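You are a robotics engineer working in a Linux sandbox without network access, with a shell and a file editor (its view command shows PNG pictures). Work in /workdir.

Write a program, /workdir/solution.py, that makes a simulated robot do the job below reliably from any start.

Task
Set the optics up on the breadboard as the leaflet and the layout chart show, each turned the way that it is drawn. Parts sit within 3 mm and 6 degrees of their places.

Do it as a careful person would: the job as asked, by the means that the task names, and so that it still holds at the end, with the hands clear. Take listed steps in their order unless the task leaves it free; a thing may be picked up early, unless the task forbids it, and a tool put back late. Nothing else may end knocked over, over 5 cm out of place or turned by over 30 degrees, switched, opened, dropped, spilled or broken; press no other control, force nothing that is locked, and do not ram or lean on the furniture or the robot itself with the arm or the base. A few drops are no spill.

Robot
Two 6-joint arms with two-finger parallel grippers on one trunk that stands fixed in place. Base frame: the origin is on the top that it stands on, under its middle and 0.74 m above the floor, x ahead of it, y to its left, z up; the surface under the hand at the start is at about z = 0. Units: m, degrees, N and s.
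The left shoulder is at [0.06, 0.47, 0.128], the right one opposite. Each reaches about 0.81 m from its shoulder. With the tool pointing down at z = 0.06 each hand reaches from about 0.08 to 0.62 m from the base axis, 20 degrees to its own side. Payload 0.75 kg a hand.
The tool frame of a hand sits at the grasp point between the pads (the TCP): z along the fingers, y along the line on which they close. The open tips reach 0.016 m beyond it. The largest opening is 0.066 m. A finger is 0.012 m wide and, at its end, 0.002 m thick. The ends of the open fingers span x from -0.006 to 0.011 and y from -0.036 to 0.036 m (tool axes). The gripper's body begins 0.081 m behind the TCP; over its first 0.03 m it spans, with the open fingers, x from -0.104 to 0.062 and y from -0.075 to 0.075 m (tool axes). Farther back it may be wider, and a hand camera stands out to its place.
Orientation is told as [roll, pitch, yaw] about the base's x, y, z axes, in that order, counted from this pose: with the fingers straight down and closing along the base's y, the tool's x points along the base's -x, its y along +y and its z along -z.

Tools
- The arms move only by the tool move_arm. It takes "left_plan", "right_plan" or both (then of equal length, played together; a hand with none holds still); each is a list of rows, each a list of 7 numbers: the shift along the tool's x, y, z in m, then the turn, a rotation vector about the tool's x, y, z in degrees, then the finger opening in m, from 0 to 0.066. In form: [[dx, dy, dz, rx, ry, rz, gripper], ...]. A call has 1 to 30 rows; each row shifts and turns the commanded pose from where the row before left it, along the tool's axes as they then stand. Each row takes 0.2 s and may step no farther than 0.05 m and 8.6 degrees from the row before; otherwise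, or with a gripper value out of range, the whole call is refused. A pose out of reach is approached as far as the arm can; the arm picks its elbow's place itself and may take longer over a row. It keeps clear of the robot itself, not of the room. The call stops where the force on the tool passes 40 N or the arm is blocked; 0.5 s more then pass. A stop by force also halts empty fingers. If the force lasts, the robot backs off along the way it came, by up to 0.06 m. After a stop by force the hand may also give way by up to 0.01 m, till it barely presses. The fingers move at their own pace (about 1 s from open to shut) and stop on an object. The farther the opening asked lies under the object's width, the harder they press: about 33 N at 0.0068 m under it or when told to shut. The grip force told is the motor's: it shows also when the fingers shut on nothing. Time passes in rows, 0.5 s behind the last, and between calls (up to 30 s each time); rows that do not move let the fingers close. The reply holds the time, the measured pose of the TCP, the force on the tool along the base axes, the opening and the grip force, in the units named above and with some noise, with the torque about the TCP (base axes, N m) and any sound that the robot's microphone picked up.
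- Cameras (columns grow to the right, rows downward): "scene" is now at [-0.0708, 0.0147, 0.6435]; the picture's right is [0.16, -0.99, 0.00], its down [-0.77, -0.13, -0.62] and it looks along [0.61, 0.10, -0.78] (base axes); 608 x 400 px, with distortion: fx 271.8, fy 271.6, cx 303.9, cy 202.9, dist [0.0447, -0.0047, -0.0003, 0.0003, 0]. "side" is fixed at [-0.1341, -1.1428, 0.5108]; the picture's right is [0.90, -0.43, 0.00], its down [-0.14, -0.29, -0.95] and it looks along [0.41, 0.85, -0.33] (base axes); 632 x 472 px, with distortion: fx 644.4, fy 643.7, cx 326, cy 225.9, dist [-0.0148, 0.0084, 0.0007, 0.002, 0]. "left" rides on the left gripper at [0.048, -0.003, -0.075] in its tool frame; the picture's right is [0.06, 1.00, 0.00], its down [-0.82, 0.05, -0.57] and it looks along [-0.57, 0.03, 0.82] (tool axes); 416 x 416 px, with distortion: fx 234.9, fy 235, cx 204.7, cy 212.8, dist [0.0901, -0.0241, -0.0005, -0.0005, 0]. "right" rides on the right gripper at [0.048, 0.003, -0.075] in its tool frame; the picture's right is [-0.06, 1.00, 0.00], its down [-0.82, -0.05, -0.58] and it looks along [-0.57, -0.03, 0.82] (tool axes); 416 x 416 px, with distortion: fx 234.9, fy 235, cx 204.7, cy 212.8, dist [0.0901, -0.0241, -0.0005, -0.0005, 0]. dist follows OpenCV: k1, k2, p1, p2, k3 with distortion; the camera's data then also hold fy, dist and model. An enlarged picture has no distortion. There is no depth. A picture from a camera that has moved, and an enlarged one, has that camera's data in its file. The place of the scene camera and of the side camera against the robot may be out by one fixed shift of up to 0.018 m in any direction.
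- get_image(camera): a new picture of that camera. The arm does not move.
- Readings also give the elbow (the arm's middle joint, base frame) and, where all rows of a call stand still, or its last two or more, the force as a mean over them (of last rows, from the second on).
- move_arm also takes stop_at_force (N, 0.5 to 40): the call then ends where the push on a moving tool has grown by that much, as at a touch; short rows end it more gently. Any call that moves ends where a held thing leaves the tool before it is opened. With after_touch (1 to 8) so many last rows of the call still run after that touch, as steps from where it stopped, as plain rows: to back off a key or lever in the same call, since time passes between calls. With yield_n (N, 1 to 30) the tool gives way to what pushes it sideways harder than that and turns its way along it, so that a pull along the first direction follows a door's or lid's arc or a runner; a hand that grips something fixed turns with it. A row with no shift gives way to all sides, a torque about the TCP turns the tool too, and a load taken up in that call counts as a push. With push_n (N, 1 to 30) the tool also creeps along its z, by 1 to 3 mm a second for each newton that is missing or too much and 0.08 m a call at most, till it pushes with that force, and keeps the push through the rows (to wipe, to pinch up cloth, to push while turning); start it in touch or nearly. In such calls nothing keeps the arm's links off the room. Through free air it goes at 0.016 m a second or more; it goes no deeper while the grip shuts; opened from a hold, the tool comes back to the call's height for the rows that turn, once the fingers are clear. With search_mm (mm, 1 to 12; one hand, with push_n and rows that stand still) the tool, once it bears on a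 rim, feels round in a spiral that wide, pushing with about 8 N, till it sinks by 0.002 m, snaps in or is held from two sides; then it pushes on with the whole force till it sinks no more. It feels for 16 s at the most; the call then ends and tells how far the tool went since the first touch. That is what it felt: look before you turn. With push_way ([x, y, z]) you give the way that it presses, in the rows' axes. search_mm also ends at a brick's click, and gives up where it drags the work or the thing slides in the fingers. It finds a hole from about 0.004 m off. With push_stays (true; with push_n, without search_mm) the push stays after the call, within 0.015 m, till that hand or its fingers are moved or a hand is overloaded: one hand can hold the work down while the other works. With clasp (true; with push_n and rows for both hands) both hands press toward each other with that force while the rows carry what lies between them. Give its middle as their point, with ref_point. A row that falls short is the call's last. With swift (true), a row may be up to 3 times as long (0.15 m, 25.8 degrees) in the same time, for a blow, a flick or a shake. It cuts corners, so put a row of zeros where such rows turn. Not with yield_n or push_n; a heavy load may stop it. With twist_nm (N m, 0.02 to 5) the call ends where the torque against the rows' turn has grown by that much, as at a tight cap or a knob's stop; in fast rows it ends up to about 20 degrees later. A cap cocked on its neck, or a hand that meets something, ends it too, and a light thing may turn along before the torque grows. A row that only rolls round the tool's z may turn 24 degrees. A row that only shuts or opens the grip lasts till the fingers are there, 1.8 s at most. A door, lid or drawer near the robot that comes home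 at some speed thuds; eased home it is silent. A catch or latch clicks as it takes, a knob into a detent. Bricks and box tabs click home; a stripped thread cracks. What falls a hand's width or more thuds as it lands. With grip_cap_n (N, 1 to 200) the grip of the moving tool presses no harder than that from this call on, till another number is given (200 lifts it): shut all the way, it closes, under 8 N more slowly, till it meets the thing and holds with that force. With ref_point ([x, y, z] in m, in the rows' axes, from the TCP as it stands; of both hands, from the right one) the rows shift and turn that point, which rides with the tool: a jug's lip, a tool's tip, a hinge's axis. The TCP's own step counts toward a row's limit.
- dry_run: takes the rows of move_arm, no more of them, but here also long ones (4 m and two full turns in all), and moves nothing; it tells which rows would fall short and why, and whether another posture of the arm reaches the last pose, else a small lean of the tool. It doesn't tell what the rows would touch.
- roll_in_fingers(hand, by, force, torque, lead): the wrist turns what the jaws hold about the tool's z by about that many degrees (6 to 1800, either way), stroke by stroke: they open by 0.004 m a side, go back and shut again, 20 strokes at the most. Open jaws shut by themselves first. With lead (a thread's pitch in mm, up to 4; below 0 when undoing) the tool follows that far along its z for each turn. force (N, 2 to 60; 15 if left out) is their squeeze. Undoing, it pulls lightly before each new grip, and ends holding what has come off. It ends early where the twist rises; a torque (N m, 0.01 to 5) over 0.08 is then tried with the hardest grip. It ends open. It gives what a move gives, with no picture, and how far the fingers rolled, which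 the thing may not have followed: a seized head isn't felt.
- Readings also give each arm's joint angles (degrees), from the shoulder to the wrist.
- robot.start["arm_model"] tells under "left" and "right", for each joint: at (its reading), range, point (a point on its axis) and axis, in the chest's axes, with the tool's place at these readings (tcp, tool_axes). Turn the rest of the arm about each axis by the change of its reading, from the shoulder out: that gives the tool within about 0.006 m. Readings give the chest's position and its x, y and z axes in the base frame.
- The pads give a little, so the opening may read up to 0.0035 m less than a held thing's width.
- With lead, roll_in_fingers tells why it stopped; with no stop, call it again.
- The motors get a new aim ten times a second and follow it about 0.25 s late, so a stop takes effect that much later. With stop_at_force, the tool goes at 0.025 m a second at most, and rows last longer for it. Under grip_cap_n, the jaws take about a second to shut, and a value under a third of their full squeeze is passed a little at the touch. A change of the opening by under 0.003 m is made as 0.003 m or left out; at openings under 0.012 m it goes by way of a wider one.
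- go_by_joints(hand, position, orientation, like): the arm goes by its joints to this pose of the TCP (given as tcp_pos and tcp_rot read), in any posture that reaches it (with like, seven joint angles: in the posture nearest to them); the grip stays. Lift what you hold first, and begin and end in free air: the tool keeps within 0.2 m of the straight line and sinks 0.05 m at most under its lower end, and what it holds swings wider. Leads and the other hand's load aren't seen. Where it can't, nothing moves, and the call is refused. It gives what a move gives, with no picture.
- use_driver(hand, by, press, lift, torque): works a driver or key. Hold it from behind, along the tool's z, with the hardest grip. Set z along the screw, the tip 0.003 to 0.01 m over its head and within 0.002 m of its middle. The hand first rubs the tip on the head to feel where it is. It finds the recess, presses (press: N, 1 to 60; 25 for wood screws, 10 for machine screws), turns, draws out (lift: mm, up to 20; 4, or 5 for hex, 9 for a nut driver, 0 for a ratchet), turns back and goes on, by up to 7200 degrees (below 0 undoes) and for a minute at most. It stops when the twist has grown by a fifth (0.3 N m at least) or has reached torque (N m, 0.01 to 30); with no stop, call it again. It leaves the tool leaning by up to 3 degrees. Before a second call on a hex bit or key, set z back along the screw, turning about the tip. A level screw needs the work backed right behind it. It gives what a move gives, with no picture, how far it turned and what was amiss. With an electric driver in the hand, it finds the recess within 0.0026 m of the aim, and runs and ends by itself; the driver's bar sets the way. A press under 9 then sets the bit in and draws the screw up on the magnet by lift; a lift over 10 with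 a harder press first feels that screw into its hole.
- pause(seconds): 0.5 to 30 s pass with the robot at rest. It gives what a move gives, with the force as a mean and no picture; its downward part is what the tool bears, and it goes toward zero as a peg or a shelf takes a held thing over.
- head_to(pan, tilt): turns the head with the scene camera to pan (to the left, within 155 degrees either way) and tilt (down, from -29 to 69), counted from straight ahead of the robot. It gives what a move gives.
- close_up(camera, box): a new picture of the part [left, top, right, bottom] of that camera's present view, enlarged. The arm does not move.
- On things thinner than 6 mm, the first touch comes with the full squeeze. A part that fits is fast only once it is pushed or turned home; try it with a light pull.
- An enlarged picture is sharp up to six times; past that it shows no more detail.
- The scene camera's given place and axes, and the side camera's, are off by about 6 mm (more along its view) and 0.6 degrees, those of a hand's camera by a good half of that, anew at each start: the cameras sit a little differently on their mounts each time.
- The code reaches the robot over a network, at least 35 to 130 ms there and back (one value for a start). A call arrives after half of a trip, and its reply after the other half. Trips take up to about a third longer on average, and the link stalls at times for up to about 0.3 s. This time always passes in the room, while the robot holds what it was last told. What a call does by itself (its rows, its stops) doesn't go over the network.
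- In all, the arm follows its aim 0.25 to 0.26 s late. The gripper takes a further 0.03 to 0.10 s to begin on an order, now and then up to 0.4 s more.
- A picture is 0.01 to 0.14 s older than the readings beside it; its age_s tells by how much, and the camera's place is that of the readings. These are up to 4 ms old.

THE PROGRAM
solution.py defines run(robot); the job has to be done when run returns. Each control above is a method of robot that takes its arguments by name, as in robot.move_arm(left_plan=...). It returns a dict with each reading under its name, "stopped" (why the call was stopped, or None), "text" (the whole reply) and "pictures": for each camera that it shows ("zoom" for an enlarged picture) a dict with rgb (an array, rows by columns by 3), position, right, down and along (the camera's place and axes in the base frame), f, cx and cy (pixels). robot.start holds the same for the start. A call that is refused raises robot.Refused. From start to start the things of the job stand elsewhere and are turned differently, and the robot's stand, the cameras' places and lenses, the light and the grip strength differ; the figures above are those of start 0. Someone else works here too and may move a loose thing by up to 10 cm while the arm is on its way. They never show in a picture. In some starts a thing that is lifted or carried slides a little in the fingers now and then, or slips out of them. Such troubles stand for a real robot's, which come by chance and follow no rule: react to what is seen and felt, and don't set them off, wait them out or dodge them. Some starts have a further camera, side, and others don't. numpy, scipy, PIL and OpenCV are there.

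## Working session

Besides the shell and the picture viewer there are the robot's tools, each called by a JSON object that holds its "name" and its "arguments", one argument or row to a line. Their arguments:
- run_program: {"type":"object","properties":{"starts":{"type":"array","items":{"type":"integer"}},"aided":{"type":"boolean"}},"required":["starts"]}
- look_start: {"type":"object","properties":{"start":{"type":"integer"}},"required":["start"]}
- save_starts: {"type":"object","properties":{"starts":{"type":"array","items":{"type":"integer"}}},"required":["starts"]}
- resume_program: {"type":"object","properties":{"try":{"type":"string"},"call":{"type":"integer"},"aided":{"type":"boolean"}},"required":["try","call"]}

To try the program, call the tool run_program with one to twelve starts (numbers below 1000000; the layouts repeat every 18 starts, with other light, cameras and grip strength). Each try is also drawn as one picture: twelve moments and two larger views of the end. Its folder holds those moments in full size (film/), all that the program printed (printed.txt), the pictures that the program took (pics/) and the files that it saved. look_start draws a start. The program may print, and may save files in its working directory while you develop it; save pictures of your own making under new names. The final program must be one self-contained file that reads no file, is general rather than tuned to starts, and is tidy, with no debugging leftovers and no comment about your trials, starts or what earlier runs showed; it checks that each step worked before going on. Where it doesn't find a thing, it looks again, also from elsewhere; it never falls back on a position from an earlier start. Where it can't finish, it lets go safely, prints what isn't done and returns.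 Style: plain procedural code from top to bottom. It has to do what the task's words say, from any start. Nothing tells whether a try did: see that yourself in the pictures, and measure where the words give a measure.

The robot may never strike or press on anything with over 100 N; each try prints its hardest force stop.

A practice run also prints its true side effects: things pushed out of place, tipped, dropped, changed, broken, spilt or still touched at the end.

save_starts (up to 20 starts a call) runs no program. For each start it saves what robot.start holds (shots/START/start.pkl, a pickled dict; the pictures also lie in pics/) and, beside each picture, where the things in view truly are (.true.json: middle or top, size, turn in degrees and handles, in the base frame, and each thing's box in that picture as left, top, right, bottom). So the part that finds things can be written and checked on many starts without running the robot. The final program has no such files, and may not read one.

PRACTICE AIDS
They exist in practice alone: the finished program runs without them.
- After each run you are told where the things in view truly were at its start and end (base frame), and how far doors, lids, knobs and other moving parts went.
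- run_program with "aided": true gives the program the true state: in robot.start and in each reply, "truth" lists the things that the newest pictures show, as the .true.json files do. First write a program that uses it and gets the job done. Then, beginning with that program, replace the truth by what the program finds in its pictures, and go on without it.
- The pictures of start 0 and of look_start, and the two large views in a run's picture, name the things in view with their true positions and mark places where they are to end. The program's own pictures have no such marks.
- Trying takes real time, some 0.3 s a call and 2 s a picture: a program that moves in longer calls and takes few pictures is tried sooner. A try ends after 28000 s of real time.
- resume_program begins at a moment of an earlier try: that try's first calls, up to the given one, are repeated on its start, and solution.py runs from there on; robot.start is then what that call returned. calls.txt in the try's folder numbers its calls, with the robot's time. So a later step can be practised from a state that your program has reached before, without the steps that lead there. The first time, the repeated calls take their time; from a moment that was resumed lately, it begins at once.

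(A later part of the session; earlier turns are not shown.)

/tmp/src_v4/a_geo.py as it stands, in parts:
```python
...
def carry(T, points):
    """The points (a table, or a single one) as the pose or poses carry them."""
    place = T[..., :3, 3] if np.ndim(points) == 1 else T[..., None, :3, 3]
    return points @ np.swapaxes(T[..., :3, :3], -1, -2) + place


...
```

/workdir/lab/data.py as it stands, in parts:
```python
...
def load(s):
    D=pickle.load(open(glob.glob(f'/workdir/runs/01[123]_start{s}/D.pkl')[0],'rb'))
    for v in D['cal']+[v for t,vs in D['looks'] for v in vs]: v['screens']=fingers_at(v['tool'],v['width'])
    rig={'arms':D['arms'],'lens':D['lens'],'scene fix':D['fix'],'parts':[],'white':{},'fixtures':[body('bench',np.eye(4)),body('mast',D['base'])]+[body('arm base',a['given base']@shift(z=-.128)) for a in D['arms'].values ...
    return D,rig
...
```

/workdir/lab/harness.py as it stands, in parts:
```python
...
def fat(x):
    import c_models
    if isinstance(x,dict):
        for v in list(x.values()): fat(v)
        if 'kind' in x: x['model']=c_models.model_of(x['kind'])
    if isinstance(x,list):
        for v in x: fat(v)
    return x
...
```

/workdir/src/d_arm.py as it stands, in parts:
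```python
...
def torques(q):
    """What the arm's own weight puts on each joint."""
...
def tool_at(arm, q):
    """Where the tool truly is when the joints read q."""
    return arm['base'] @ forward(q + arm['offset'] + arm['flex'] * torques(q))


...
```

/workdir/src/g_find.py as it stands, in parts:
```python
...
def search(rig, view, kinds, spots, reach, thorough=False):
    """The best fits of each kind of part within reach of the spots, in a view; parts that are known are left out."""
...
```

```bash
cd /workdir/lab; cat > s10.py <<'E'
import sys,glob,re,numpy as np
rows=[];fin={}
for d in sorted(glob.glob('/workdir/runs/0[23]*')):
    try: L=open(d+'/log.txt').read().split('\n')
    except: continue
    if int(d.split('/')[-1][:3])<28: continue
    seq=[]
    for i,l in enumerate(L):
        m=re.search(r'CARRY (.*) (left|right) cost',l)
        if m: kind=m[1];z=float(l.split(' to ')[-1].split(']')[0].split()[-1]);flat=z<14 and kind not in('x',)
        if ' sink ' in l:
            w=l.split('sink ')[1].split();seq.append((float(w[0]),float(w[1]),float(w[-1])))
        elif seq:
            lag=0;most=0
            for (h,a,p),(h2,_,_) in zip(seq,seq[1:]):
                if h<2: break
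                on=a<1+.2*max(h,0)
                lag=max(0,lag+on*max(3.5,h-3)-(h-h2));most=max(most,lag)
            if not flat:
                rows.append((most,d.split('/')[-1],l.split(']')[0],kind,[s[0] for s in seq]))
                if seq[-1][0]<-3: fin.setdefault(kind if kind in('filter','isolator','splitter cube','vapour cell','shield') else 'post',[]).append(seq[-1][0])
            seq=[]
print(len(rows),np.percentile([r[0] for r in rows],[50,75,90,95,98]))
for r in sorted(rows)[::-1][:14]: print(round(r[0],1),*r[1:])
for k,v in fin.items(): print(k,len(v),np.percentile(v,[0,5,50,95]))
E
python s10.py | cut -c1-200; grep -B12 -A3 "handsaw \[-19.6" ../runs/026_start6/log.txt | cut -c1-150; sed -n 60,221p ../src/e_vision.py
```

```text
472 [ 1.2    2.625  6.78  11.135 13.3  ]
22.7 032_start205 [906 1169s filter [3.3, 4.2, 4.1, 4.9, 3.7, 3.5, 3.9, 2.8, 1.5, 1.4, -5.5]
21.5 033_start209 [1034 1250s filter [8.6, 4.9, 5.3, 4.8, 3.1, 3.1, 2.9, 3.0, 3.0, 2.9, 2.9, 2.7, 1.9, 1.7, -8.2]
16.4 030_start14 [889 914s filter [4.1, 2.9, 2.2, 2.7, 3.3, 3.3, 3.2, 3.0, 2.9, 1.9, 1.7, 1.7, 1.4, 0.6, 0.4, -4.3]
15.1 030_start16 [567 516s photodiode [4.5, 5.0, 5.5, 6.3, 5.8, 5.8, 6.0, 5.3, 2.1, -1.5, -5.3]
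14.7 029_start13 [178 270s iris [3.4, 3.8, 4.9, 4.9, 3.8, 3.2, 3.4, 0.6, -0.3, -2.9, -3.1]
14.5 032_start210 [1199 1328s splitter cube [4.2, 5.1, 2.3, 2.0, 2.3, 2.0, 1.2, 0.7, -4.4]
14.1 032_start203 [988 1277s splitter cube [4.2, 4.3, 5.2, 5.6, 5.6, 5.4, 3.0, 0.8, 0.2, -3.2]
13.9 030_start17 [268 346s half-wave plate [4.3, 4.5, 4.9, 3.3, 3.0, 3.4, 2.9, 2.9, 0.7, -2.0, -2.9, -8.1]
13.8 032_start201 [433 674s lens [4.3, 5.3, 4.5, 4.7, 5.5, 2.8, 0.6, -2.9, -3.0]
13.3 033_start16 [635 805s mirror [5.7, 3.7, 3.8, 3.7, 3.7, 3.0, -0.5, -4.6]
13.3 030_start8 [1324 1193s vapour cell [6.4, 7.4, 5.6, 5.2, 4.8, 1.0, -0.6, -4.2]
13.2 032_start207 [490 692s photodiode [4.5, 4.8, 5.2, 6.0, 5.9, 5.8, 3.5, 0.2, -1.7, -5.0]
13.2 030_start8 [1436 1242s splitter cube [6.0, 6.5, 7.1, 6.7, 4.2, 0.9, -0.0, -5.1]
13.1 030_start16 [498 478s lens [5.0, 5.4, 5.5, 5.4, 5.7, 2.9, 0.6, -1.0, -3.6]
post 264 [-10.6  -7.6  -4.4  -3.1]
isolator 22 [-6.   -5.69 -4.7  -3.1 ]
filter 20 [-8.2   -5.635 -4.25  -3.195]
vapour cell 18 [-5.1   -4.93  -4.15  -3.555]
splitter cube 18 [-5.2   -5.115 -4.    -3.1  ]
shield 18 [-5.1  -4.42 -3.65 -3.3 ]
[884 825s] bench bench share 0.62 score 0 [ 0.6 -0.1 -0.5  0.   0.   0. ]
[885 825s] afar 0.61 [-0.1 -0.2 -0.1]
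[885 826s] grip mirror share 0.50 score 232 [ 0.1 -0.1 -0.2 -0.  -0.1  0.1] [ 0.1 -0.2 -0.1 -0.2 -0.   0. ] 4
[885 826s] sink 6.6 7.0 [-1.62, -0.85] 0
[886 827s] sink 8.0 2.3 [-0.28, -0.47] 0
[887 827s] sink 4.0 0.7 [0.16, -0.1] 0
[888 827s] sink 0.6 2.3 [0.2, 0.5] 0
[889 828s] sink 0.1 2.0 [0.24, 0.41] 2
[890 828s] sink 0.3 0.9 [0.07, -0.19] 3
[891 829s] sink -3.7 1.4 [-0.33, -0.15] 7
[892 829s] down [-1.3  0.9 -1.7 -0.1  0.3  0.1]
[898 834s] look mirror share 0.42 score 79
[898 834s] handsaw [-19.6 -20.5   4.8 -66.6 -49.6 -53.1]
[898 834s] bench bench share 0.46 score 0 [ 0.3  0.2 -0.6  0.   0.   0. ]
[901 836s] placed [-19.8 -20.9   5.  -67.1 -49.6 -52.5]
[901 836s] SNAP
    view = take_picture(rig, 'scene', None if point is None else window_round(rig['lens'], point, radius))
    return dict(view, T=rig['scene fix'] @ view['T'])


def fingers_at(tool, width):
    return [body(hand + ' finger', tool @ shift(y=side * width / 2)) for hand, side in HANDS.items()]


def posed(arm, view):
    """A hand camera's view with the pose that the arm's calibration gives it."""
    tool = tool_at(arm, view['q'])
    view.update(tool=tool, T=tool @ arm['mount'], screens=fingers_at(tool, view['width']))
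    return view


def hand_view(rig, arm, point=None, radius=0.0):
    """A picture from a hand camera, once the arm is at rest, enlarged round the point if one is given."""
    note(rig, rig['robot'].pause(seconds=0.5))
    lens = dict(arm['lens'], T=tool_at(arm, arm['q']) @ arm['mount'])
    view = take_picture(rig, arm['hand'], None if point is None else window_round(lens, point, radius))
    arm['q'] = backward(inverse(shoulder(arm['hand'])) @ view['T'] @ inverse(arm['given mount']))
    return posed(arm, dict(view, q=arm['q'], width=arm['width']))


def redraw(views, axes, f, corner, size):
    """The views, which share one eye, as a single undistorted picture with other axes, focal length and bounds."""
    new = dict(T=pose(axes, eye_of(views[0])), f=np.array([f, f]), c=-np.asarray(corner, float), k=(0, 0),
               screens=views[0]['screens'], camera=views[0]['camera'], rgb=np.zeros((size[1], size[0], 3), 'u1'))
    rays, depth = np.ones(new['rgb'].shape, 'f4'), np.zeros(new['rgb'].shape[:2], 'f4')
    rays[..., 0], rays[..., 1] = (np.arange(size[0]) + corner[0]) / f, (np.arange(size[1])[:, None] + corner[1]) / f
    for view in views:
        rows, columns = view['rgb'].shape[:2]
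        turned = (axes.T @ view['T'][:3, :3]).astype('f4')
        shown = inside(view, pixels(view, rays[::16, ::16] @ turned), -60)
        if not shown.any():
            continue
        area = tuple(slice(max(0, 16 * k.min() - 16), 16 * k.max() + 17) for k in np.nonzero(shown))
        uv = pixels(view, rays[area] @ turned)
        inward = np.minimum(uv, (columns - 1, rows - 1) - uv).min(-1)
        blur = 0.4 * view['f'][0] / f
        source = cv2.GaussianBlur(view['rgb'], (0, 0), blur) if blur > 0.6 else view['rgb']
        better = inward > depth[area]
        new['rgb'][area][better], depth[area][better] = sample(source, uv)[better], inward[better]
    return dict(new, covered=depth > 0)


def from_above(views, low, high, scale):
    """The views redrawn as a map of the table between two corners, with so many pixels to the metre."""
    eye = eye_of(views[0])
    corner, size = (eye[:2] - high)[::-1] * scale, ((np.array(high) - low)[::-1] * scale).astype(int)
    return redraw(views, np.array([[0, -1, 0], [-1, 0, 0], [0, 0, -1.0]]), scale * eye[2], corner, size)


def cut_out(view, point, radius, scale):
    """The surroundings of a point in a view, redrawn with so many pixels to the metre."""
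    way, half = point - eye_of(view), int(radius * scale)
    return redraw([view], heading(way)[:3, :3], scale * length(way), (-half, -half), (2 * half, 2 * half))


# --------------------------------------------------------------------------------- fitting models to edges

def facing_edges(model, eye):
    """The edge points that make an outline or a crease toward an eye in the model's frame."""
    edges = model['edges']
    rays = unit(eye - edges['at'])
    left, right = (edges['left'] * rays).sum(1), (edges['right'] * rays).sum(1)
    return np.flatnonzero((left * right < 0) | (edges['sharp'] & (left > 0.1) & (right > 0.1)))


def in_sight(view, points, things):
    """Which points the view shows, with the things and the robot's fingers in the way."""
    seen, eye = inside(view, project(view, points)), eye_of(view)
    rays = unit(points - eye)
    for thing in [*view['screens'], *things]:
        toward = middle_of(thing) - eye
        k = np.flatnonzero(seen & (toward @ toward - (rays @ toward) ** 2 < thing['model']['radius'] ** 2))
        if len(k):
            back = inverse(thing['T'])
            seen[k] = ~shadowed(thing['model'], carry(back, points[k]), carry(back, eye))
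    return seen


def visible_edges(thing, view, others):
    edges = thing['model']['edges']
    k = facing_edges(thing['model'], carry(inverse(thing['T']), eye_of(view)))
    return k[in_sight(view, carry(thing['T'], edges['at'][k] + edges['lift'][k]), [thing, *others])]


def edge_normals(view, points, ways):
    """Pixels and normals, in the picture, of edges that are given in the camera's frame."""
    uv = pixels(view, points)
    along = unit(pixels(view, points + ways * 1e-4) - uv)
    return uv, along[..., ::-1] * (-1, 1)


def edge_pixels(thing, k, view):
    """Pixels and normals, in the picture, of a thing's edge points k."""
    edges, M = thing['model']['edges'], inverse(view['T']) @ thing['T']
    return edge_normals(view, carry(M, edges['at'][k]), edges['way'][k] @ M[:3, :3].T)


def slopes(view):
    """The picture's gradients, on a scale that treats dark and bright things more alike."""
    if 'slopes' not in view:
        soft = cv2.GaussianBlur(np.sqrt(view['rgb'].astype('f4') + 8) * 16, (0, 0), 0.8)
        view['slopes'] = cv2.Sobel(soft, -1, 1, 0, scale=1 / 8), cv2.Sobel(soft, -1, 0, 1, scale=1 / 8)
    return view['slopes']


def edge_strength(gx, gy, nx, ny):
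    """The gradient across an edge with this normal, and how surely it is such an edge."""
    across = np.sqrt(((gx * nx + gy * ny) ** 2).mean(-1))
    surplus = (across - np.sqrt(((gy * nx - gx * ny) ** 2).mean(-1))).clip(0)
    return across, surplus ** 2 / (surplus ** 2 + 2.5 ** 2)


def find_edges(view, uv, normal, reach):
    """How far along each normal the picture has its likeliest edge, and how sure that is."""
    offsets = np.arange(-np.ceil(reach) - 1, np.ceil(reach) + 1.1)
    line = uv[:, None] + offsets[:, None] * normal[:, None]
    gx, gy = [sample(slope, line) for slope in slopes(view)]
    across, sure = edge_strength(gx, gy, normal[:, :1, None], normal[:, 1:, None])
    middle = across[:, 1:-1]
    sure = sure[:, 1:-1] * ((middle >= across[:, :-2]) & (middle > across[:, 2:]))
    best = (sure * np.sqrt(middle) * np.exp(-(offsets[1:-1] / reach) ** 2)).argmax(1)
    rows = np.arange(len(uv))
    a, b, c = across[rows, best], across[rows, best + 1], across[rows, best + 2]
    return offsets[best + 1] + (0.5 * (a - c) / np.minimum(a + c - 2 * b, -1e-6)).clip(-0.5, 0.5), sure[rows, best]


def edge_terms(thing, k, view, reach):
    """For the edge points k: how a small motion of the thing moves them, how far they miss, and their weights."""
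    edges, M = thing['model']['edges'], inverse(view['T']) @ thing['T']
    points, (uv, normal) = carry(M, edges['at'][k]), edge_pixels(thing, k, view)
    miss, sure = find_edges(view, uv, normal, reach)
    pull = np.stack([((pixels(view, points + M[:3, i] * 1e-5) - uv) * normal).sum(1) * 1e5 for i in range(3)], 1)
    return np.c_[pull, np.cross(edges['at'][k], pull)], miss, sure, edges['weight'][k] / 3


def fit(thing, views, others, reaches, prior=None):
    """Moves a thing till its edges lie on those in the views, searching so many pixels in each round.

    The prior is a pose and the inverse covariance of a small motion from it. The result tells what share of the
    visible edges was found, and how firmly they fix the pose.
    """
    thing = dict(thing, share=0.0, firmness=np.zeros((6, 6)))
    anchor, stiffness = prior or (thing['T'], np.diag([1e3] * 3 + [1.0] * 3))
    for count, reach in enumerate(reaches):
        if count % 3 == 0:
            shown = [(visible_edges(thing, view, others), view) for view in views]
        terms = [edge_terms(thing, k, view, reach) for k, view in shown if len(k) > 4]
        if not terms:
            break
        J, miss, sure, weight = map(np.concatenate, zip(*terms))
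        step, home = np.zeros(6), stiffness @ gap(thing['T'], anchor)
        for _ in range(4):
            trust = sure * weight / (1 + ((miss - J @ step) / max(reach / 2, 0.7)) ** 2) ** 2
            firmness = (J.T * trust) @ J
            step = np.linalg.solve(firmness + stiffness, J.T @ (trust * miss) + home)
        found = sure * (np.abs(miss - J @ step) < 1)
        thing.update(T=thing['T'] @ nudge(step), share=np.average(found, weights=weight), firmness=firmness)
    return thing
```

```bash
cd /workdir/lab; cat > r.py <<'E'
import pickle,numpy as np,sys,glob
sys.path.insert(0,'/workdir/lab')
from harness import *
from j_act import *
d='/workdir/runs/'+sys.argv[1];a,b=int(sys.argv[2]),int(sys.argv[3])
snap=max((s for s in glob.glob(d+'/snap*') if int(s.split('snap')[-1][:-4])<=a),key=lambda s:int(s.split('snap')[-1][:-4]))
rig=fat(pickle.load(open(snap,'rb')))
f=open(d+'/raw.pkl','rb')
np.set_printoptions(precision=2)
while True:
    try: c,h,before,aims,q,pace,held=pickle.load(f)
    except EOFError: break
    if a<=c<=b:
        arm=rig['arms'][h];T=tool_at(arm,q)
        print(c,h,'aim-q',np.degrees(aims[-1]-q+SAG*torques(q)),'tip',carry(T,FINGERTIP)*1e3,'q',np.degrees(q).round())
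E
python r.py 032_start205 886 903; python r.py 030_start14 866 886; grep -c "slipped" ../runs/033_start209/log.txt ../runs/032_start205/log.txt ../runs/030_start14/log.txt; grep " grip " ../runs/033_start209/log.txt | awk -F'[][]' '{print $2,$3,$4}' | cut -c1-100 | awk '{m=0; for(i=NF-5;i<=NF;i++){v=$i<0?-$i:$i; if(v>m)m=v} if(m>1.2)print}'; grep -A22 "CARRY filter" ../runs/032_start205/log.txt | tail -26 | cut -c1-140
```

```text
887 right aim-q [ 0.21 -1.15  0.63  0.14 -0.03 -0.09] tip [-54.13 131.29  92.53] q [ 63.  46.  54.  30.  43. 137.]
891 right aim-q [ 0.14 -0.99  0.56  0.61  0.16 -0.29] tip [-54.62 131.52  93.97] q [ 63.  46.  54.  30.  43. 137.]
892 right aim-q [ 0.16 -0.73  0.52  0.18 -0.04 -0.28] tip [-56.43 131.71  93.82] q [ 63.  46.  54.  31.  43. 137.]
893 right aim-q [ 0.1  -0.44  0.59  0.01 -0.   -0.32] tip [-56.52 132.55  94.68] q [ 63.  46.  54.  31.  43. 137.]
894 right aim-q [ 0.15 -0.13  0.47 -0.09 -0.13 -0.11] tip [-56.01 131.4   93.42] q [ 63.  46.  54.  31.  43. 137.]
895 right aim-q [ 0.15  0.12  0.46 -0.05 -0.08 -0.02] tip [-55.49 131.72  93.25] q [ 63.  46.  54.  31.  43. 137.]
896 right aim-q [ 0.12  0.45  0.34 -0.11  0.25 -0.11] tip [-55.36 132.26  93.62] q [ 63.  46.  54.  31.  42. 137.]
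897 right aim-q [ 0.13  0.68  0.37 -0.02  0.23 -0.  ] tip [-55.26 131.82  92.57] q [ 63.  46.  54.  31.  42. 137.]
898 right aim-q [ 0.1   1.01  0.04 -0.    0.59 -0.07] tip [-55.13 131.62  91.29] q [ 63.  46.  54.  31.  42. 137.]
899 right aim-q [ 0.11  1.28  0.05  0.05  0.6  -0.15] tip [-55.24 131.62  91.18] q [ 63.  46.  54.  31.  42. 137.]
900 right aim-q [ 0.2   0.7   0.82  0.18 -0.43 -0.17] tip [-55.54 130.93  84.18] q [ 63.  47.  53.  31.  43. 137.]
901 right aim-q [ 0.03 -0.16  0.34  0.   -0.22  0.03] tip [-55.25 131.33  84.36] q [ 63.  47.  53.  31.  43. 137.]
902 right aim-q [-0.   -0.11  0.25  0.11 -0.1  -0.06] tip [-55.23 131.33  84.38] q [ 63.  47.  53.  30.  43. 137.]
903 right aim-q [-0.35 -1.01  0.84  0.16 -0.16 -0.31] tip [-56.08  93.53 120.2 ] q [ 61.  37.  64.  32.  44. 133.]
869 right aim-q [ 0.26 -0.76  0.31 -0.17  0.22  0.17] tip [-54.35 131.32  93.81] q [ 65.  48.  49.  23.  43. -41.]
870 right aim-q [ 0.19 -0.47  0.32  0.52  0.21 -0.35] tip [-53.75 130.81  93.07] q [ 65.  48.  49.  23.  43. -40.]
871 right aim-q [ 0.2  -0.22  0.44  0.72  0.13 -0.27] tip [-53.53 131.24  93.58] q [ 65.  48.  49.  23.  43. -40.]
872 right aim-q [ 0.18  0.18  0.24  0.02  0.07 -0.  ] tip [-56.03 131.64  94.25] q [ 65.  48.  49.  24.  43. -40.]
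873 right aim-q [ 0.11  0.1   0.45 -0.02 -0.26  0.1 ] tip [-56.19 131.79  94.19] q [ 65.  48.  49.  23.  43. -40.]
874 right aim-q [ 0.1   0.1   0.37 -0.    0.11  0.08] tip [-54.26 132.2   94.1 ] q [ 66.  48.  49.  23.  42. -40.]
875 right aim-q [ 0.12  0.36  0.29 -0.3   0.51  0.09] tip [-54.03 132.65  93.93] q [ 65.  48.  49.  23.  42. -40.]
876 right aim-q [ 0.15  0.41  0.14 -0.78  0.85  0.27] tip [-54.38 132.59  93.88] q [ 65.  48.  49.  23.  42. -41.]
877 right aim-q [ 0.12  0.37  0.48 -0.06  0.08  0.16] tip [-54.45 130.42  92.81] q [ 65.  48.  49.  22.  43. -40.]
878 right aim-q [ 0.13  0.34  0.54  0.17 -0.33  0.19] tip [-54.7  130.2   92.51] q [ 65.  48.  49.  22.  43. -41.]
879 right aim-q [ 0.1   0.3   0.54  0.55 -0.32 -0.31] tip [-54.01 130.83  92.58] q [ 66.  48.  49.  22.  43. -40.]
880 right aim-q [ 0.25  0.58  0.38  0.03 -0.34 -0.08] tip [-53.92 130.82  92.32] q [ 65.  48.  49.  23.  43. -40.]
881 right aim-q [ 0.25  0.84  0.28  0.17 -0.33 -0.01] tip [-53.91 130.83  91.53] q [ 65.  48.  49.  23.  43. -40.]
882 right aim-q [ 0.22  0.86  0.21  0.44 -0.32 -0.14] tip [-53.88 130.82  91.31] q [ 65.  48.  49.  23.  43. -40.]
883 right aim-q [ 0.2   0.4   0.34  0.59 -0.47 -0.22] tip [-54.23 130.94  86.59] q [ 65.  48.  49.  23.  43. -40.]
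884 right aim-q [ 0.05 -0.01 -0.02 -0.02 -0.08  0.21] tip [-53.94 130.52  86.2 ] q [ 65.  48.  49.  23.  43. -40.]
885 right aim-q [ 0.02  0.    0.03 -0.18  0.    0.2 ] tip [-54.35 131.17  87.03] q [ 65.  48.  49.  23.  43. -40.]
886 right aim-q [-0.23 -0.96  0.38 -0.41  0.22  0.1 ] tip [-54.51  93.52 121.72] q [ 64.  38.  61.  25.  42. -44.]
../runs/033_start209/log.txt:2
../runs/032_start205/log.txt:0
../runs/030_start14/log.txt:0
218 392s  grip fibre collimator share 0.60 score 289  -1.1  0.1 -2.7  0.1  0.5 -0.1
320 453s  grip isolator share 0.76 score 210  -0.2 -0.1 -6.9 -0.2  0.8  0.3
403 500s  grip isolator share 0.82 score 320   0.4 -0.1 -2.4 -0.1 -1.  -0. 
683 682s  grip photodiode share 0.73 score 344  -1.  -0.1 -1.8 -0.1  1.   0. 
879 1145s  grip mirror share 0.83 score 278  -2.  -0.2 -4.1 -0.1  1.8 -0.1
961 1204s  grip quarter-wave plate share 0.68 score 86   0.1  0.   0.  -0.2 -0.3  2.7
[864 1147s] CARRY filter right cost 3.0/1 w35 tilt 46>45 from [  59.7 -419.7   -0.9] up1.00 to [-55.  125.   64.8] up1.00
[868 1151s] bench bench share 0.59 score 0 [-0.5  0.4 -0.4  0.   0.   0. ]
[869 1151s] afar 0.59 [ 0.  -0.1 -0. ]
[869 1152s] grip filter share 0.72 score 191 [-0.  -0.  -0.1 -0.1  0.  -0.1] [-0.1  0.1 -0.1  0.1  0.1 -0.2] 4
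[870 1153s] glide [-1.4  0.7  4.3  0.   0.2 -0.1]
[872 1154s] bench bench share 0.55 score 0 [-0.6  0.2 -0.1  0.   0.   0. ]
[873 1154s] afar 0.61 [-0.  -0.1 -0. ]
[873 1155s] grip filter share 0.74 score 211 [ 0. -0. -0.  0. -0. -0.] [-0.   0.1 -0.1  0.2 -0.1 -0.1] 0
[873 1155s] sink 11.5 0.8 [-0.2, 0.16] 0
[874 1156s] sink 3.0 0.3 [0.03, -0.08] 0
[875 1156s] sink 1.8 0.2 [0.07, -0.03] 0
[876 1157s] sink 1.6 0.6 [0.21, -0.05] 4
[877 1157s] sink 1.3 0.7 [0.24, -0.06] 7
[878 1157s] sink 1.4 0.5 [0.19, 0.0] 10
[879 1158s] sink 1.4 0.5 [0.19, 0.0] 12
[880 1158s] sink 1.5 0.4 [0.09, 0.08] 14
[881 1158s] sink 1.6 0.8 [0.05, 0.2] 15
[882 1159s] sink 1.6 0.8 [0.05, 0.19] 16
[885 1160s] bench bench share 0.57 score 0 [-0.5  0.2 -0.4  0.   0.   0. ]
[886 1160s] afar 0.61 [-0.1 -0.2 -0. ]
[886 1161s] grip filter share 0.68 score 181 [-0.   0.1  0.   0.  -0.2 -0. ] [ 0.3 -0.  -0.1 -0.  -0.6 -0.1] 2
[887 1162s] glide [ 0.2  1.7 -6.   0.1 -0.4  0.1]
[889 1163s] bench bench share 0.56 score 0 [-0.5  0.2 -0.2  0.   0.   0. ]
```

```bash
cd /workdir; cat src/g_find.py
```

```text
from f_calibrate import *


# ---------------------------------------------------------------------------------------- finding the parts

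# Paints against the board's white labels: hue (degrees), saturation, brightness (logarithm), each with its
# spread, and how much a match tells.
PAINTS = {
    'red': (2, 4, 0.7, 0.12, -0.6, 0.35, 1), 'orange': (22, 3.5, 0.74, 0.1, -0.3, 0.3, 1),
    'brass': (38, 3.5, 0.55, 0.1, -0.55, 0.35, 1), 'yellow': (45, 3.5, 0.69, 0.11, -0.35, 0.35, 1),
    'green': (141, 12, 0.48, 0.13, -0.9, 0.35, 1), 'blue': (226, 5, 0.66, 0.09, -0.55, 0.3, 1),
    'purple': (267, 6, 0.5, 0.1, -0.65, 0.4, 1), 'brown': (18, 6, 0.46, 0.08, -0.95, 0.35, 1),
    'black': (0, 999, 0.15, 0.3, -2.7, 0.6, 0.5), 'white': (0, 999, 0.06, 0.08, -0.05, 0.17, 0.5),
    'grey': (0, 999, 0.06, 0.05, -0.95, 0.22, 0.5), 'steel': (0, 999, 0.1, 0.15, -0.85, 0.22, 0.25),
    'bright': (0, 999, 0.1, 0.3, -0.55, 0.35, 1.25),
}
SLANTS = 8
TEMPLATE_WAYS = directions(300)


def white_level(views):
    """The colour that a camera gives to the board's white labels."""
    points = model_of('bench')['skin']['at'][model_of('bench')['skin']['paint'] == 'white']
    colours = np.concatenate([sample(view['rgb'], project(view, points)[None])[0][inside(view, project(view, points))]
                              for view in views]).astype(float)
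    return np.median(colours[colours.sum(1) >= np.percentile(colours.sum(1), 60)], axis=0)


def hues(rgb, white):
    """Hue, saturation and the logarithm of brightness."""
    hsv = cv2.cvtColor(((rgb + 4.0) / (white + 4.0)).astype('f4'), cv2.COLOR_RGB2HSV)
    return hsv[..., 0], hsv[..., 1], np.log(hsv[..., 2])


def paint_match(colours, paint):
    """From 0 to 1: how much the colours look like the paint."""
    if paint not in PAINTS:
        return np.zeros(colours[0].shape, 'f4')
    hue, hue_spread, saturation, saturation_spread, brightness, brightness_spread, _ = PAINTS[paint]
    off = ((((colours[0] - hue + 180) % 360 - 180) / hue_spread) ** 2
           + ((colours[1] - saturation) / saturation_spread) ** 2
           + ((colours[2] - brightness) / brightness_spread) ** 2)
    return 1 / (1 + (off / 5) ** 3)


def local_mean(image, sigma):
    small = cv2.resize(image, None, fx=0.25, fy=0.25, interpolation=cv2.INTER_AREA)
    return cv2.resize(cv2.GaussianBlur(small, (0, 0), sigma / 4), image.shape[::-1])


def silhouette(view, things, paint):
    """Where the view shows the pieces of the things that have this paint."""
    mask = np.zeros(view['rgb'].shape[:2], 'u1')
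    for thing in things:
        for piece in thing['model']['pieces']:
            if piece['paint'] == paint:
                corners = project(view, carry(thing['T'], piece['points'])).round().clip(-9999, 9999).astype('i4')
                cv2.fillConvexPoly(mask, cv2.convexHull(corners), 1)
    return mask


def slant_of(normals):
    return np.round(np.arctan2(normals[..., 1], normals[..., 0]) / np.pi * SLANTS).astype(int) % SLANTS


def coarse(scores):
    """A map of scores at half the size, in hundredths."""
    return (100 * scores[::2, ::2]).clip(-127, 127).astype('i1')


def evidence(rig, view, known):
    """Maps of the edges of each slant, and of each paint, that the known things don't account for.

    The view has one pixel to the millimetre; the maps have half of that.
    """
    gx, gy = slopes(view)
    explained = np.zeros((SLANTS, *gx.shape[:2]), 'u1')
    for thing in known:
        uv, normal = edge_pixels(thing, visible_edges(thing, view, []), view)
        explained[slant_of(normal), uv[:, 1].round().astype(int), uv[:, 0].round().astype(int)] = 1
    colours = hues(cv2.blur(view['rgb'], (2, 2)), rig['white'][view['camera']])
    square, paint_maps, blank = np.ones((3, 3)), [], ~view['covered']
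    for paint in PAINTS:
        match = paint_match(colours, paint)
        if paint != 'steel':
            used = silhouette(view, known, paint)
            same = cv2.morphologyEx((match > 0.15).astype('u1'), cv2.MORPH_CLOSE, np.ones((5, 5))) & used
            blank |= cv2.erode(same, square) > 0
            match *= 1 - 0.8 * cv2.dilate(used, square)
        paint_maps.append(coarse(PAINTS[paint][-1] * (match - local_mean(match, 30) - 0.3 * (1 - match))))
    edge_maps = []
    for slant, angle in enumerate(np.arange(SLANTS) * np.pi / SLANTS):
        across, sure = edge_strength(gx, gy, float(np.cos(angle)), float(np.sin(angle)))
        ridge = across > 1.04 * cv2.blur(across, (5, 5))
        used = cv2.dilate(explained[[slant - 1, slant, (slant + 1) % SLANTS]].max(0), square)
        there = cv2.GaussianBlur(cv2.dilate(sure * ridge * (1 - used) * ~blank, square), (0, 0), 0.7)
        chance = local_mean(there, 8).clip(0.15, 0.65)
        odds = there * np.log(0.7 / chance) + (1 - there) * (1 - used) * np.log(0.3 / (1 - chance))
        edge_maps.append(coarse(odds / 2))
    maps = np.stack([*edge_maps, *paint_maps, 0 * edge_maps[0]]) * ~blank[::2, ::2]
    return dict(view, f=view['f'] / 2, c=view['c'] / 2, maps=maps)


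@lru_cache(None)
def templates_of(kind):
    """For each direction of view: some edge points, mostly of the outline, and some painted points, with weights."""
    model, rows = model_of(kind), []
    edges, skin = model['edges'], model['skin']
    layer = np.array([SLANTS + [*PAINTS, paint].index(paint) for paint in skin['paint']])
    for way in TEMPLATE_WAYS:
        eye = model['centre'] + 0.6 * way
        k, facing = facing_edges(model, eye), skin['normal'] @ way
        j = np.flatnonzero(facing > 0.1)
        hidden = shadowed(model, np.r_[edges['at'][k] + edges['lift'][k], skin['at'][j] + MM * way], eye)
        k, j = k[~hidden[:len(k)]], j[~hidden[len(k):]]
        across, behind = np.cross(edges['way'][k], way), eye + 1.3 * (edges['at'][k] - eye)
        covered = [shadowed(model, behind + side * 0.002 * unit(across), eye) for side in (1, -1)]
        span = np.cumsum(edges['weight'][k] * length(across) * np.where(covered[0] & covered[1], 0.3, 1))
        area = np.cumsum(skin['weight'] * facing[j])
        k = k[np.searchsorted(span, (np.arange(56) + 0.5) / 56 * span[-1])]
        j = j[np.searchsorted(area, (np.arange(28) + 0.5) / 28 * area[-1])]
        rows.append((edges['at'][k], edges['way'][k], span[-1] / 56, skin['at'][j], layer[j], area[-1] / 28))
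    return [np.array(column) for column in zip(*rows)]


def scan(chart, kind, poses, reach):
    """Slides each pose level over the evidence, by up to so many cells. Returns the best scores and their poses."""
    centre, M = model_of(kind)['centre'], inverse(chart['T']) @ poses
    way = ((inverse(M)[:, :3, 3] - centre) @ TEMPLATE_WAYS.T).argmax(1)
    edge_at, edge_way, edge_weight, skin_at, layer, skin_weight = [column[way] for column in templates_of(kind)]
    uv, normal = edge_normals(chart, carry(M, edge_at), edge_way @ np.swapaxes(M[:, :3, :3], 1, 2))
    uv = np.concatenate([uv, pixels(chart, carry(M, skin_at))], 1).round().astype(int) - reach
    layer, side, split = np.c_[slant_of(normal), layer], 2 * reach + 1, normal.shape[1]
    windows = np.lib.stride_tricks.sliding_window_view(chart['maps'], (side, side), (1, 2))
    u, v = uv[..., 0].clip(0, windows.shape[2] - 1), uv[..., 1].clip(0, windows.shape[1] - 1)
    scores, slides = np.zeros(len(poses)), np.zeros((len(poses), 2))
    for i in range(len(poses)):
        values = windows[layer[i], v[i], u[i]]
        total = (values[:split].sum(0, dtype='i2') * np.float32(edge_weight[i])
                 + values[split:].sum(0, dtype='i2') * np.float32(skin_weight[i] / 6))
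        best = total.argmax()
        scores[i], slides[i] = total.flat[best] / 100, (best % side - reach, best // side - reach)
    middles = carry(poses, centre)
    rays = np.c_[(project(chart, middles) + slides - chart['c']) / chart['f'], np.ones(len(poses))]
    rays = rays @ chart['T'][:3, :3].T
    moved = eye_of(chart) + rays * ((middles - eye_of(chart)) / rays)[:, 2:]
    return scores, shift(*(moved - middles).T) @ poses


def mismatch(kind, poses, T):
    """How far a part at each of the poses is from looking like the part at T."""
    probes = model_of(kind)['centre'] + 0.02 * np.r_[np.eye(3), -np.eye(3)]
    return np.min([length(carry(poses, probes) - carry(twin, probes)).max(-1) for twin in look_alikes(kind, T)], 0)


def best_distinct(kind, scores, poses, count, apart=0.012):
    """The best-scoring poses that differ from one another."""
    scores, chosen = scores.copy(), []
    while len(chosen) < count and np.isfinite(scores).any():
        chosen.append(scores.argmax())
        scores[mismatch(kind, poses, poses[chosen[-1]]) < apart] = -np.inf
    return chosen


def grounded(kind, T, eye):
    """The part slid along the line of sight till it rests on the bench."""
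    ray = unit(carry(T, model_of(kind)['centre']) - eye)
    slides = np.arange(-0.04, 0.03, 0.001)
    poses = shift(*(slides[:, None] * ray / -ray[2]).T) @ T
    points = carry(poses, outline_of(kind))
    room = np.minimum(distance(model_of('bench'), points) + MM, points[..., 2] - plate_height(points)).min(1)
    return poses[(-5 * room.clip(None, 0) - slides).argmin()]


def near(T, place=0.003, lean=4.0, facing=6.0, height=None):
    """A prior for a fit: the thing is at T, give or take so many metres and degrees."""
    doubt = np.r_[place, place, height or place, np.radians([lean, lean, facing])]
    axes = np.kron(np.eye(2), T[:3, :3])
    return T, axes.T @ np.diag(4 / doubt ** 2) @ axes


def upright(T):
    return T[..., 2, 2] > 0.995


def shown_edges(thing, view, others, tolerance):
    """A thing's visible edge points, each with its place and slant in the picture, its length and whether it shows."""
    k, edges = visible_edges(thing, view, others), thing['model']['edges']
    if not len(k):
        return np.zeros((0, 3)), np.zeros((0, 4)), np.zeros(0), np.zeros(0)
    points, (uv, normal) = carry(thing['T'], edges['at'][k]), edge_pixels(thing, k, view)
    reach = max(1.0, tolerance * pixels_per_metre(view, points.mean(0)))
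    miss, sure = find_edges(view, uv, normal, reach)
    lengths = edges['weight'][k] * length(np.cross(edges['way'][k] @ thing['T'][:3, :3].T, unit(points - eye_of(view))))
    slant = np.c_[normal[:, 0] ** 2 - normal[:, 1] ** 2, 2 * normal[:, 0] * normal[:, 1]]
    return points, np.c_[uv, slant], lengths, sure * (np.abs(miss) < reach)


def paint_score(rig, thing, view, others):
    skin, ray = thing['model']['skin'], unit(carry(inverse(thing['T']), eye_of(view)) - thing['model']['centre'])
    j = np.flatnonzero(skin['normal'] @ ray > 0.2)
    j = j[in_sight(view, carry(thing['T'], skin['at'][j] + MM * ray), [thing, *others])]
    if not len(j):
        return 0.0
    rgb = sample(view['rgb'], project(view, carry(thing['T'], skin['at'][j]))[None])
    colours, area = hues(rgb, rig['white'][view['camera']]), skin['weight'] * (skin['normal'][j] @ ray)
    score = sum(PAINTS[paint][-1] * (area * (skin['paint'][j] == paint)) @ (paint_match(colours, paint)[0] - 0.5)
                for paint in PAINTS if paint in skin['paint'][j]) / 6
    return np.clip(score, -np.inf if vivid_paints(thing['kind']) else -20, 60)


def judge(rig, thing, view, others):
    """Scores a thing by the edges that show, less those that don't, and by its paint; also tells what share shows.

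    Edges that the bench has anyway tell nothing, and those of the bench that it ought to hide speak against it.
    """
    if 'bench' not in view:
        view['bench'] = shown_edges(rig['fixtures'][0], view, [], 0.001)
    _, spots, lengths, shows = shown_edges(thing, view, others, 0.0005)
    scale = pixels_per_metre(view, middle_of(thing))
    close = length(view['bench'][1][:, :2] - project(view, middle_of(thing))) < 1.2 * thing['model']['radius'] * scale
    behind, bench_spots, bench_lengths, bench_shows = [column[close] for column in view['bench']]
    units = np.repeat((1 / scale, 0.003), 2)
    same = cdist(spots * units, bench_spots * units) < 0.0018
    back, new = inverse(thing['T']), lengths * ~same.any(1)
    covered = shadowed(thing['model'], carry(back, behind), carry(back, eye_of(view))) & ~same.any(0)
    through = max(0, (bench_lengths * covered) @ (bench_shows - 0.35))
    return dict(thing, score=new @ (shows - 0.3) - through + paint_score(rig, thing, view, others),
                share=new @ shows / (new.sum() + 20))


def judge_resting(rig, thing, views, others):
    """Scores a resting part in views that may disagree slightly; one that has tipped over needs more proof."""
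    reaches, prior = (3, 2, 1.5) * (len(views) > 1), near(thing['T'], 0.001, 1, 1)
    verdicts = [judge(rig, fit(thing, [view], others, reaches, prior), view, others) for view in views]
    score, share = np.mean([(verdict['score'], verdict['share']) for verdict in verdicts], axis=0)
    usual = thing['kind'] == 'mirror' or upright(thing['T'])
    return dict(thing, share=share, score=score if usual else score - 0.15 * abs(score) - 10)


def refine(rig, thing, view, others, reach=0.004):
    """Fits a resting part in one view, and scores it."""
    T = righted(thing['kind'], thing['T'])
    reaches = np.geomspace(max(2, reach * pixels_per_metre(view, middle_of(thing))), 1.5, 6)
    prior = near(T, 0.005, 0.5, 10, 0.002) if upright(T) else near(T, 0.006, 8, 10, 0.004)
    return judge_resting(rig, fit(dict(thing, T=T), [view], others, reaches, prior), [view], others)


def polish(rig, thing, view, others, rounds=12):
    """Fits again from the part turned about and from nearby poses, since parallel edges can mislead a fit."""
    random, centre = np.random.default_rng(0), shift(*thing['model']['centre'])
    sizes = (0.0015, 0.0015, 0, 0, 0, 0.07) if upright(thing['T']) else (0.0015, 0.0015, 0.0015, 0.06, 0.06, 0.1)
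    steps = [turn('z', 180)] * (thing['kind'] in POSTED and thing['kind'] not in TWO_FACED)
    for step in steps + [centre @ nudge(random.normal(0, sizes)) @ inverse(centre) for _ in range(rounds)]:
        other = refine(rig, dict(thing, T=thing['T'] @ step), view, others, 0.002)
        thing = max(thing, other, key=lambda candidate: candidate['score'])
    return thing


def orient(rig, thing, views, others):
    """Turns a part's marks, or its post, the way that the views show. Marks that are missed may be underneath."""
    if thing['kind'] in FOUR_SIDED or (thing['kind'] in POSTED and upright(thing['T'])):
        return thing
    rolled = [dict(thing, T=T) for T in thing['T'] @ rolls_of(thing['kind'])]
    if thing['kind'] in POSTED:
        rolled[1:] = [fit(other, views, others, (6, 4, 3, 2, 1.5, 1.5), near(other['T'], 0.004, 6, 6))
                      for other in rolled[1:]]
    scores = [sum(judge(rig, other, view, others)['score'] for view in views) - 4 * other['T'][2, 2]
              for other in rolled]
    return judge_resting(rig, rolled[np.argmax(scores) if max(scores) > scores[0] + 20 else 0], views, others)


@lru_cache(None)
def likely_poses(kind, thorough):
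    """The ways in which a part may lie about: at rest on a flat top or, if thorough, also leaning on something."""
    ways, others = resting_ways(kind), directions(90)
    if kind in POSTED:
        ways, others = ways[ways[:, 2] > -0.5], others[np.abs(others[:, 2] + 0.1) < 0.8]
    elif kind in FOUR_SIDED:
        ways = ways[(ways[:, 2] > 0.9) | (ways[:, 0] > 0.9)]
    poses = rested(kind, np.r_[ways, others] if thorough else ways, np.arange(0, 360, 12))
    return poses[best_distinct(kind, -np.arange(len(poses), dtype=float), poses, len(poses), 0.003)]


@lru_cache(None)
def vivid_paints(kind):
    paints = list(model_of(kind)['skin']['paint'])
    return [paint for paint in PAINTS if PAINTS[paint][1] < 90 and paints.count(paint) > 60]


def promising(chart, kind, point):
    """Whether there are enough unexplained edges, and enough of the part's colour, near the point."""
    u, v = project(chart, point).astype(int)
    maps = chart['maps'][:, max(0, v - 30):v + 30, max(0, u - 30):u + 30]
    coloured = all((maps[SLANTS + [*PAINTS].index(paint)] > 15).sum() > 25 for paint in vivid_paints(kind))
    return coloured and (maps[:SLANTS] > 20).sum() > 60


def rocked(kind, T, degrees):
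    """The pose turned a little every way about the part's middle; an upright part only turns about the vertical."""
    steps = spread(degrees, degrees)
    turns = lattice((0,), (0,), spread(degrees, degrees / 2)) if upright(T) else lattice(steps, steps, steps)
    middle = shift(*carry(T, model_of(kind)['centre']))
    return middle @ pose(Rotation.from_rotvec(turns, degrees=True).as_matrix()) @ inverse(middle) @ T


def known_things(rig, but=None):
    return [rig['fixtures'][0], *known_parts(rig, but)]


def fits_in(kind, poses, things):
    """Whether a part at each of the poses stays out of the things."""
    return clearances(carry(poses, model_of(kind)['middles']), 0, things)[:, :-1].min(1, initial=FAR) > -0.001


def convincing(thing):
    """Whether a fit is good enough to be taken for a part."""
    return thing['score'] + 300 * (thing['share'] - 0.3) > 90


def stands_free(thing, others):
    """Whether a fit keeps out of the table and the other things. The bench's model lacks the holders' bores."""
    others = [other for other in others if {other['kind'], thing['kind']} != {'shield', 'vapour cell'}]
    room = clearances(carry(thing['T'], outline_of(thing['kind']))[None], 0, others)[0]
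    return (room > [-0.0105 if other['kind'] == 'bench' else -0.0035 for other in others] + [-0.006]).all()


def by_score(things):
    return sorted(things, key=lambda thing: -thing['score'])


def shortlist(kind, scores, poses, count, apart):
    """The best poses that differ from one another, and the best pose at each of the other promising places."""
    chosen, middles = best_distinct(kind, scores, poses, count, apart), carry(poses, model_of(kind)['centre'])
    for i in np.argsort(-scores)[:(scores > 0).sum()]:
        if len(chosen) < count + 30 and length(middles[chosen] - middles[i]).min() > 0.03:
            chosen.append(i)
    return poses[chosen]


def rough_poses(rig, chart, kind, spots, reach, thorough):
    """Poses in which the part's outline and paint match the evidence, on the table and the plates or on a tray."""
    trays = np.array(TRAYS)[:, :3] * MM
    places = np.r_[np.c_[spots, plate_height(spots)], trays[cdist(trays[:, :2], spots).min(1) < reach + 0.025]]
    leads, count = [], 120 if kind == 'mirror' else 30
    for place in places:
        if promising(chart, kind, place + (0, 0, 0.025)):
            poses = shift(*place) @ likely_poses(kind, thorough or kind == 'mirror')
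            scores, poses = scan(chart, kind, poses, round(reach / 0.002))
            scores[~fits_in(kind, poses, surroundings(rig)[1:])] = -np.inf
            leads += [(scores[i], poses[i]) for i in best_distinct(kind, scores, poses, max(4, 30 // len(places)))]
    if not leads:
        return []
    scans = [scan(chart, kind, rocked(kind, grounded(kind, T, eye_of(chart)), 7), 3)
             for T in shortlist(kind, *map(np.array, zip(*leads)), count, 0.004)]
    leads = [(scores.max(), poses[scores.argmax()]) for scores, poses in scans]
    return shortlist(kind, *map(np.array, zip(*leads)), count // 3, 0.008)


def search(rig, view, kinds, spots, reach, thorough=False):
    """The best fits of each kind of part within reach of the spots, in a view; parts that are known are left out."""
    known, eye = known_things(rig), eye_of(view)
    shadows = np.r_[spots, eye[:2] + (spots - eye[:2]) * eye[2] / (eye[2] - 0.1)]
    chart = evidence(rig, from_above([view], shadows.min(0) - 0.11, shadows.max(0) + 0.11, 1000), known)
    found = []
    for kind in kinds:
        seats = [goal['T'] for goal in open_goals(rig)
                 if goal['kind'] == kind and length(spots - goal['T'][:2, 3]).min() < reach + 0.015]
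        fits = by_score(refine(rig, body(kind, T), view, known)
                        for T in [*seats, *rough_poses(rig, chart, kind, spots, reach, thorough)])
        found += [orient(rig, polish(rig, thing, view, known), [view], known)
                  for thing in fits[:8 if kind == 'mirror' else 3]]
    return by_score(found)


def table_spots(rig):
    """Points 64 mm apart all over the free part of the table."""
    x, y = lattice(np.arange(0, 0.68, 0.064), spread(0.64, 0.064)).T
    spots = carry(rig['fixtures'][1]['T'], np.c_[x, y, 0.02 + 0 * x])
    return spots[clearances(spots[:, None], 0, rig['fixtures'][1:])[:, :-1].min(1) > -0.012, :2]


def find_easels(rig, view):
    """Adds the two stands with the leaflet and the chart, which show as bright sheets, to the fixtures."""
    lens, base = rig['lens'], rig['fixtures'][1]['T']
    bright = cv2.GaussianBlur(np.log(lens['rgb'].min(2) + 10.0), (0, 0), 1)
    along = np.linspace(0.05, 0.95, 12)
    rim = np.r_[np.c_[0 * along, 2 * along - 1], np.c_[0 * along, 2 * along - 1],
                np.c_[along, 0 * along + 1], np.c_[along, 0 * along - 1]]
    inward = np.repeat([(0.03, 0), (0.03, 0), (0, -0.035), (0, 0.035)], len(along), axis=0)
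    inner, outer = [(rim + side * inward) @ [(0.16, 0, 0.265), (0, 0.21, 0)] for side in (1, -1)]
    x, y, facing = lattice(np.arange(0.38, 0.68, 0.006), spread(0.48, 0.008), spread(16, 2)).T
    guesses, scores = base @ shift(x, y) @ turn('z', facing), []
    for some in np.array_split(guesses, 20):
        a, b = [sample(bright, project(lens, carry(some, points))) for points in (inner, outer)]
        scores.append((a - b).clip(-0.3, 0.3).sum(1) + 0.3 * a.sum(1))
    scores = np.concatenate(scores)
    for _ in range(2):
        best = scores.argmax()
        scores[np.abs(y - y[best]) < 0.36] = -np.inf
        prior = near(guesses[best], 0.01, 0.05, 3, 0.0002)
        rig['fixtures'].append(fit(body('easel', guesses[best]), [view], rig['fixtures'][:1], (12, 8, 4, 2), prior))
```

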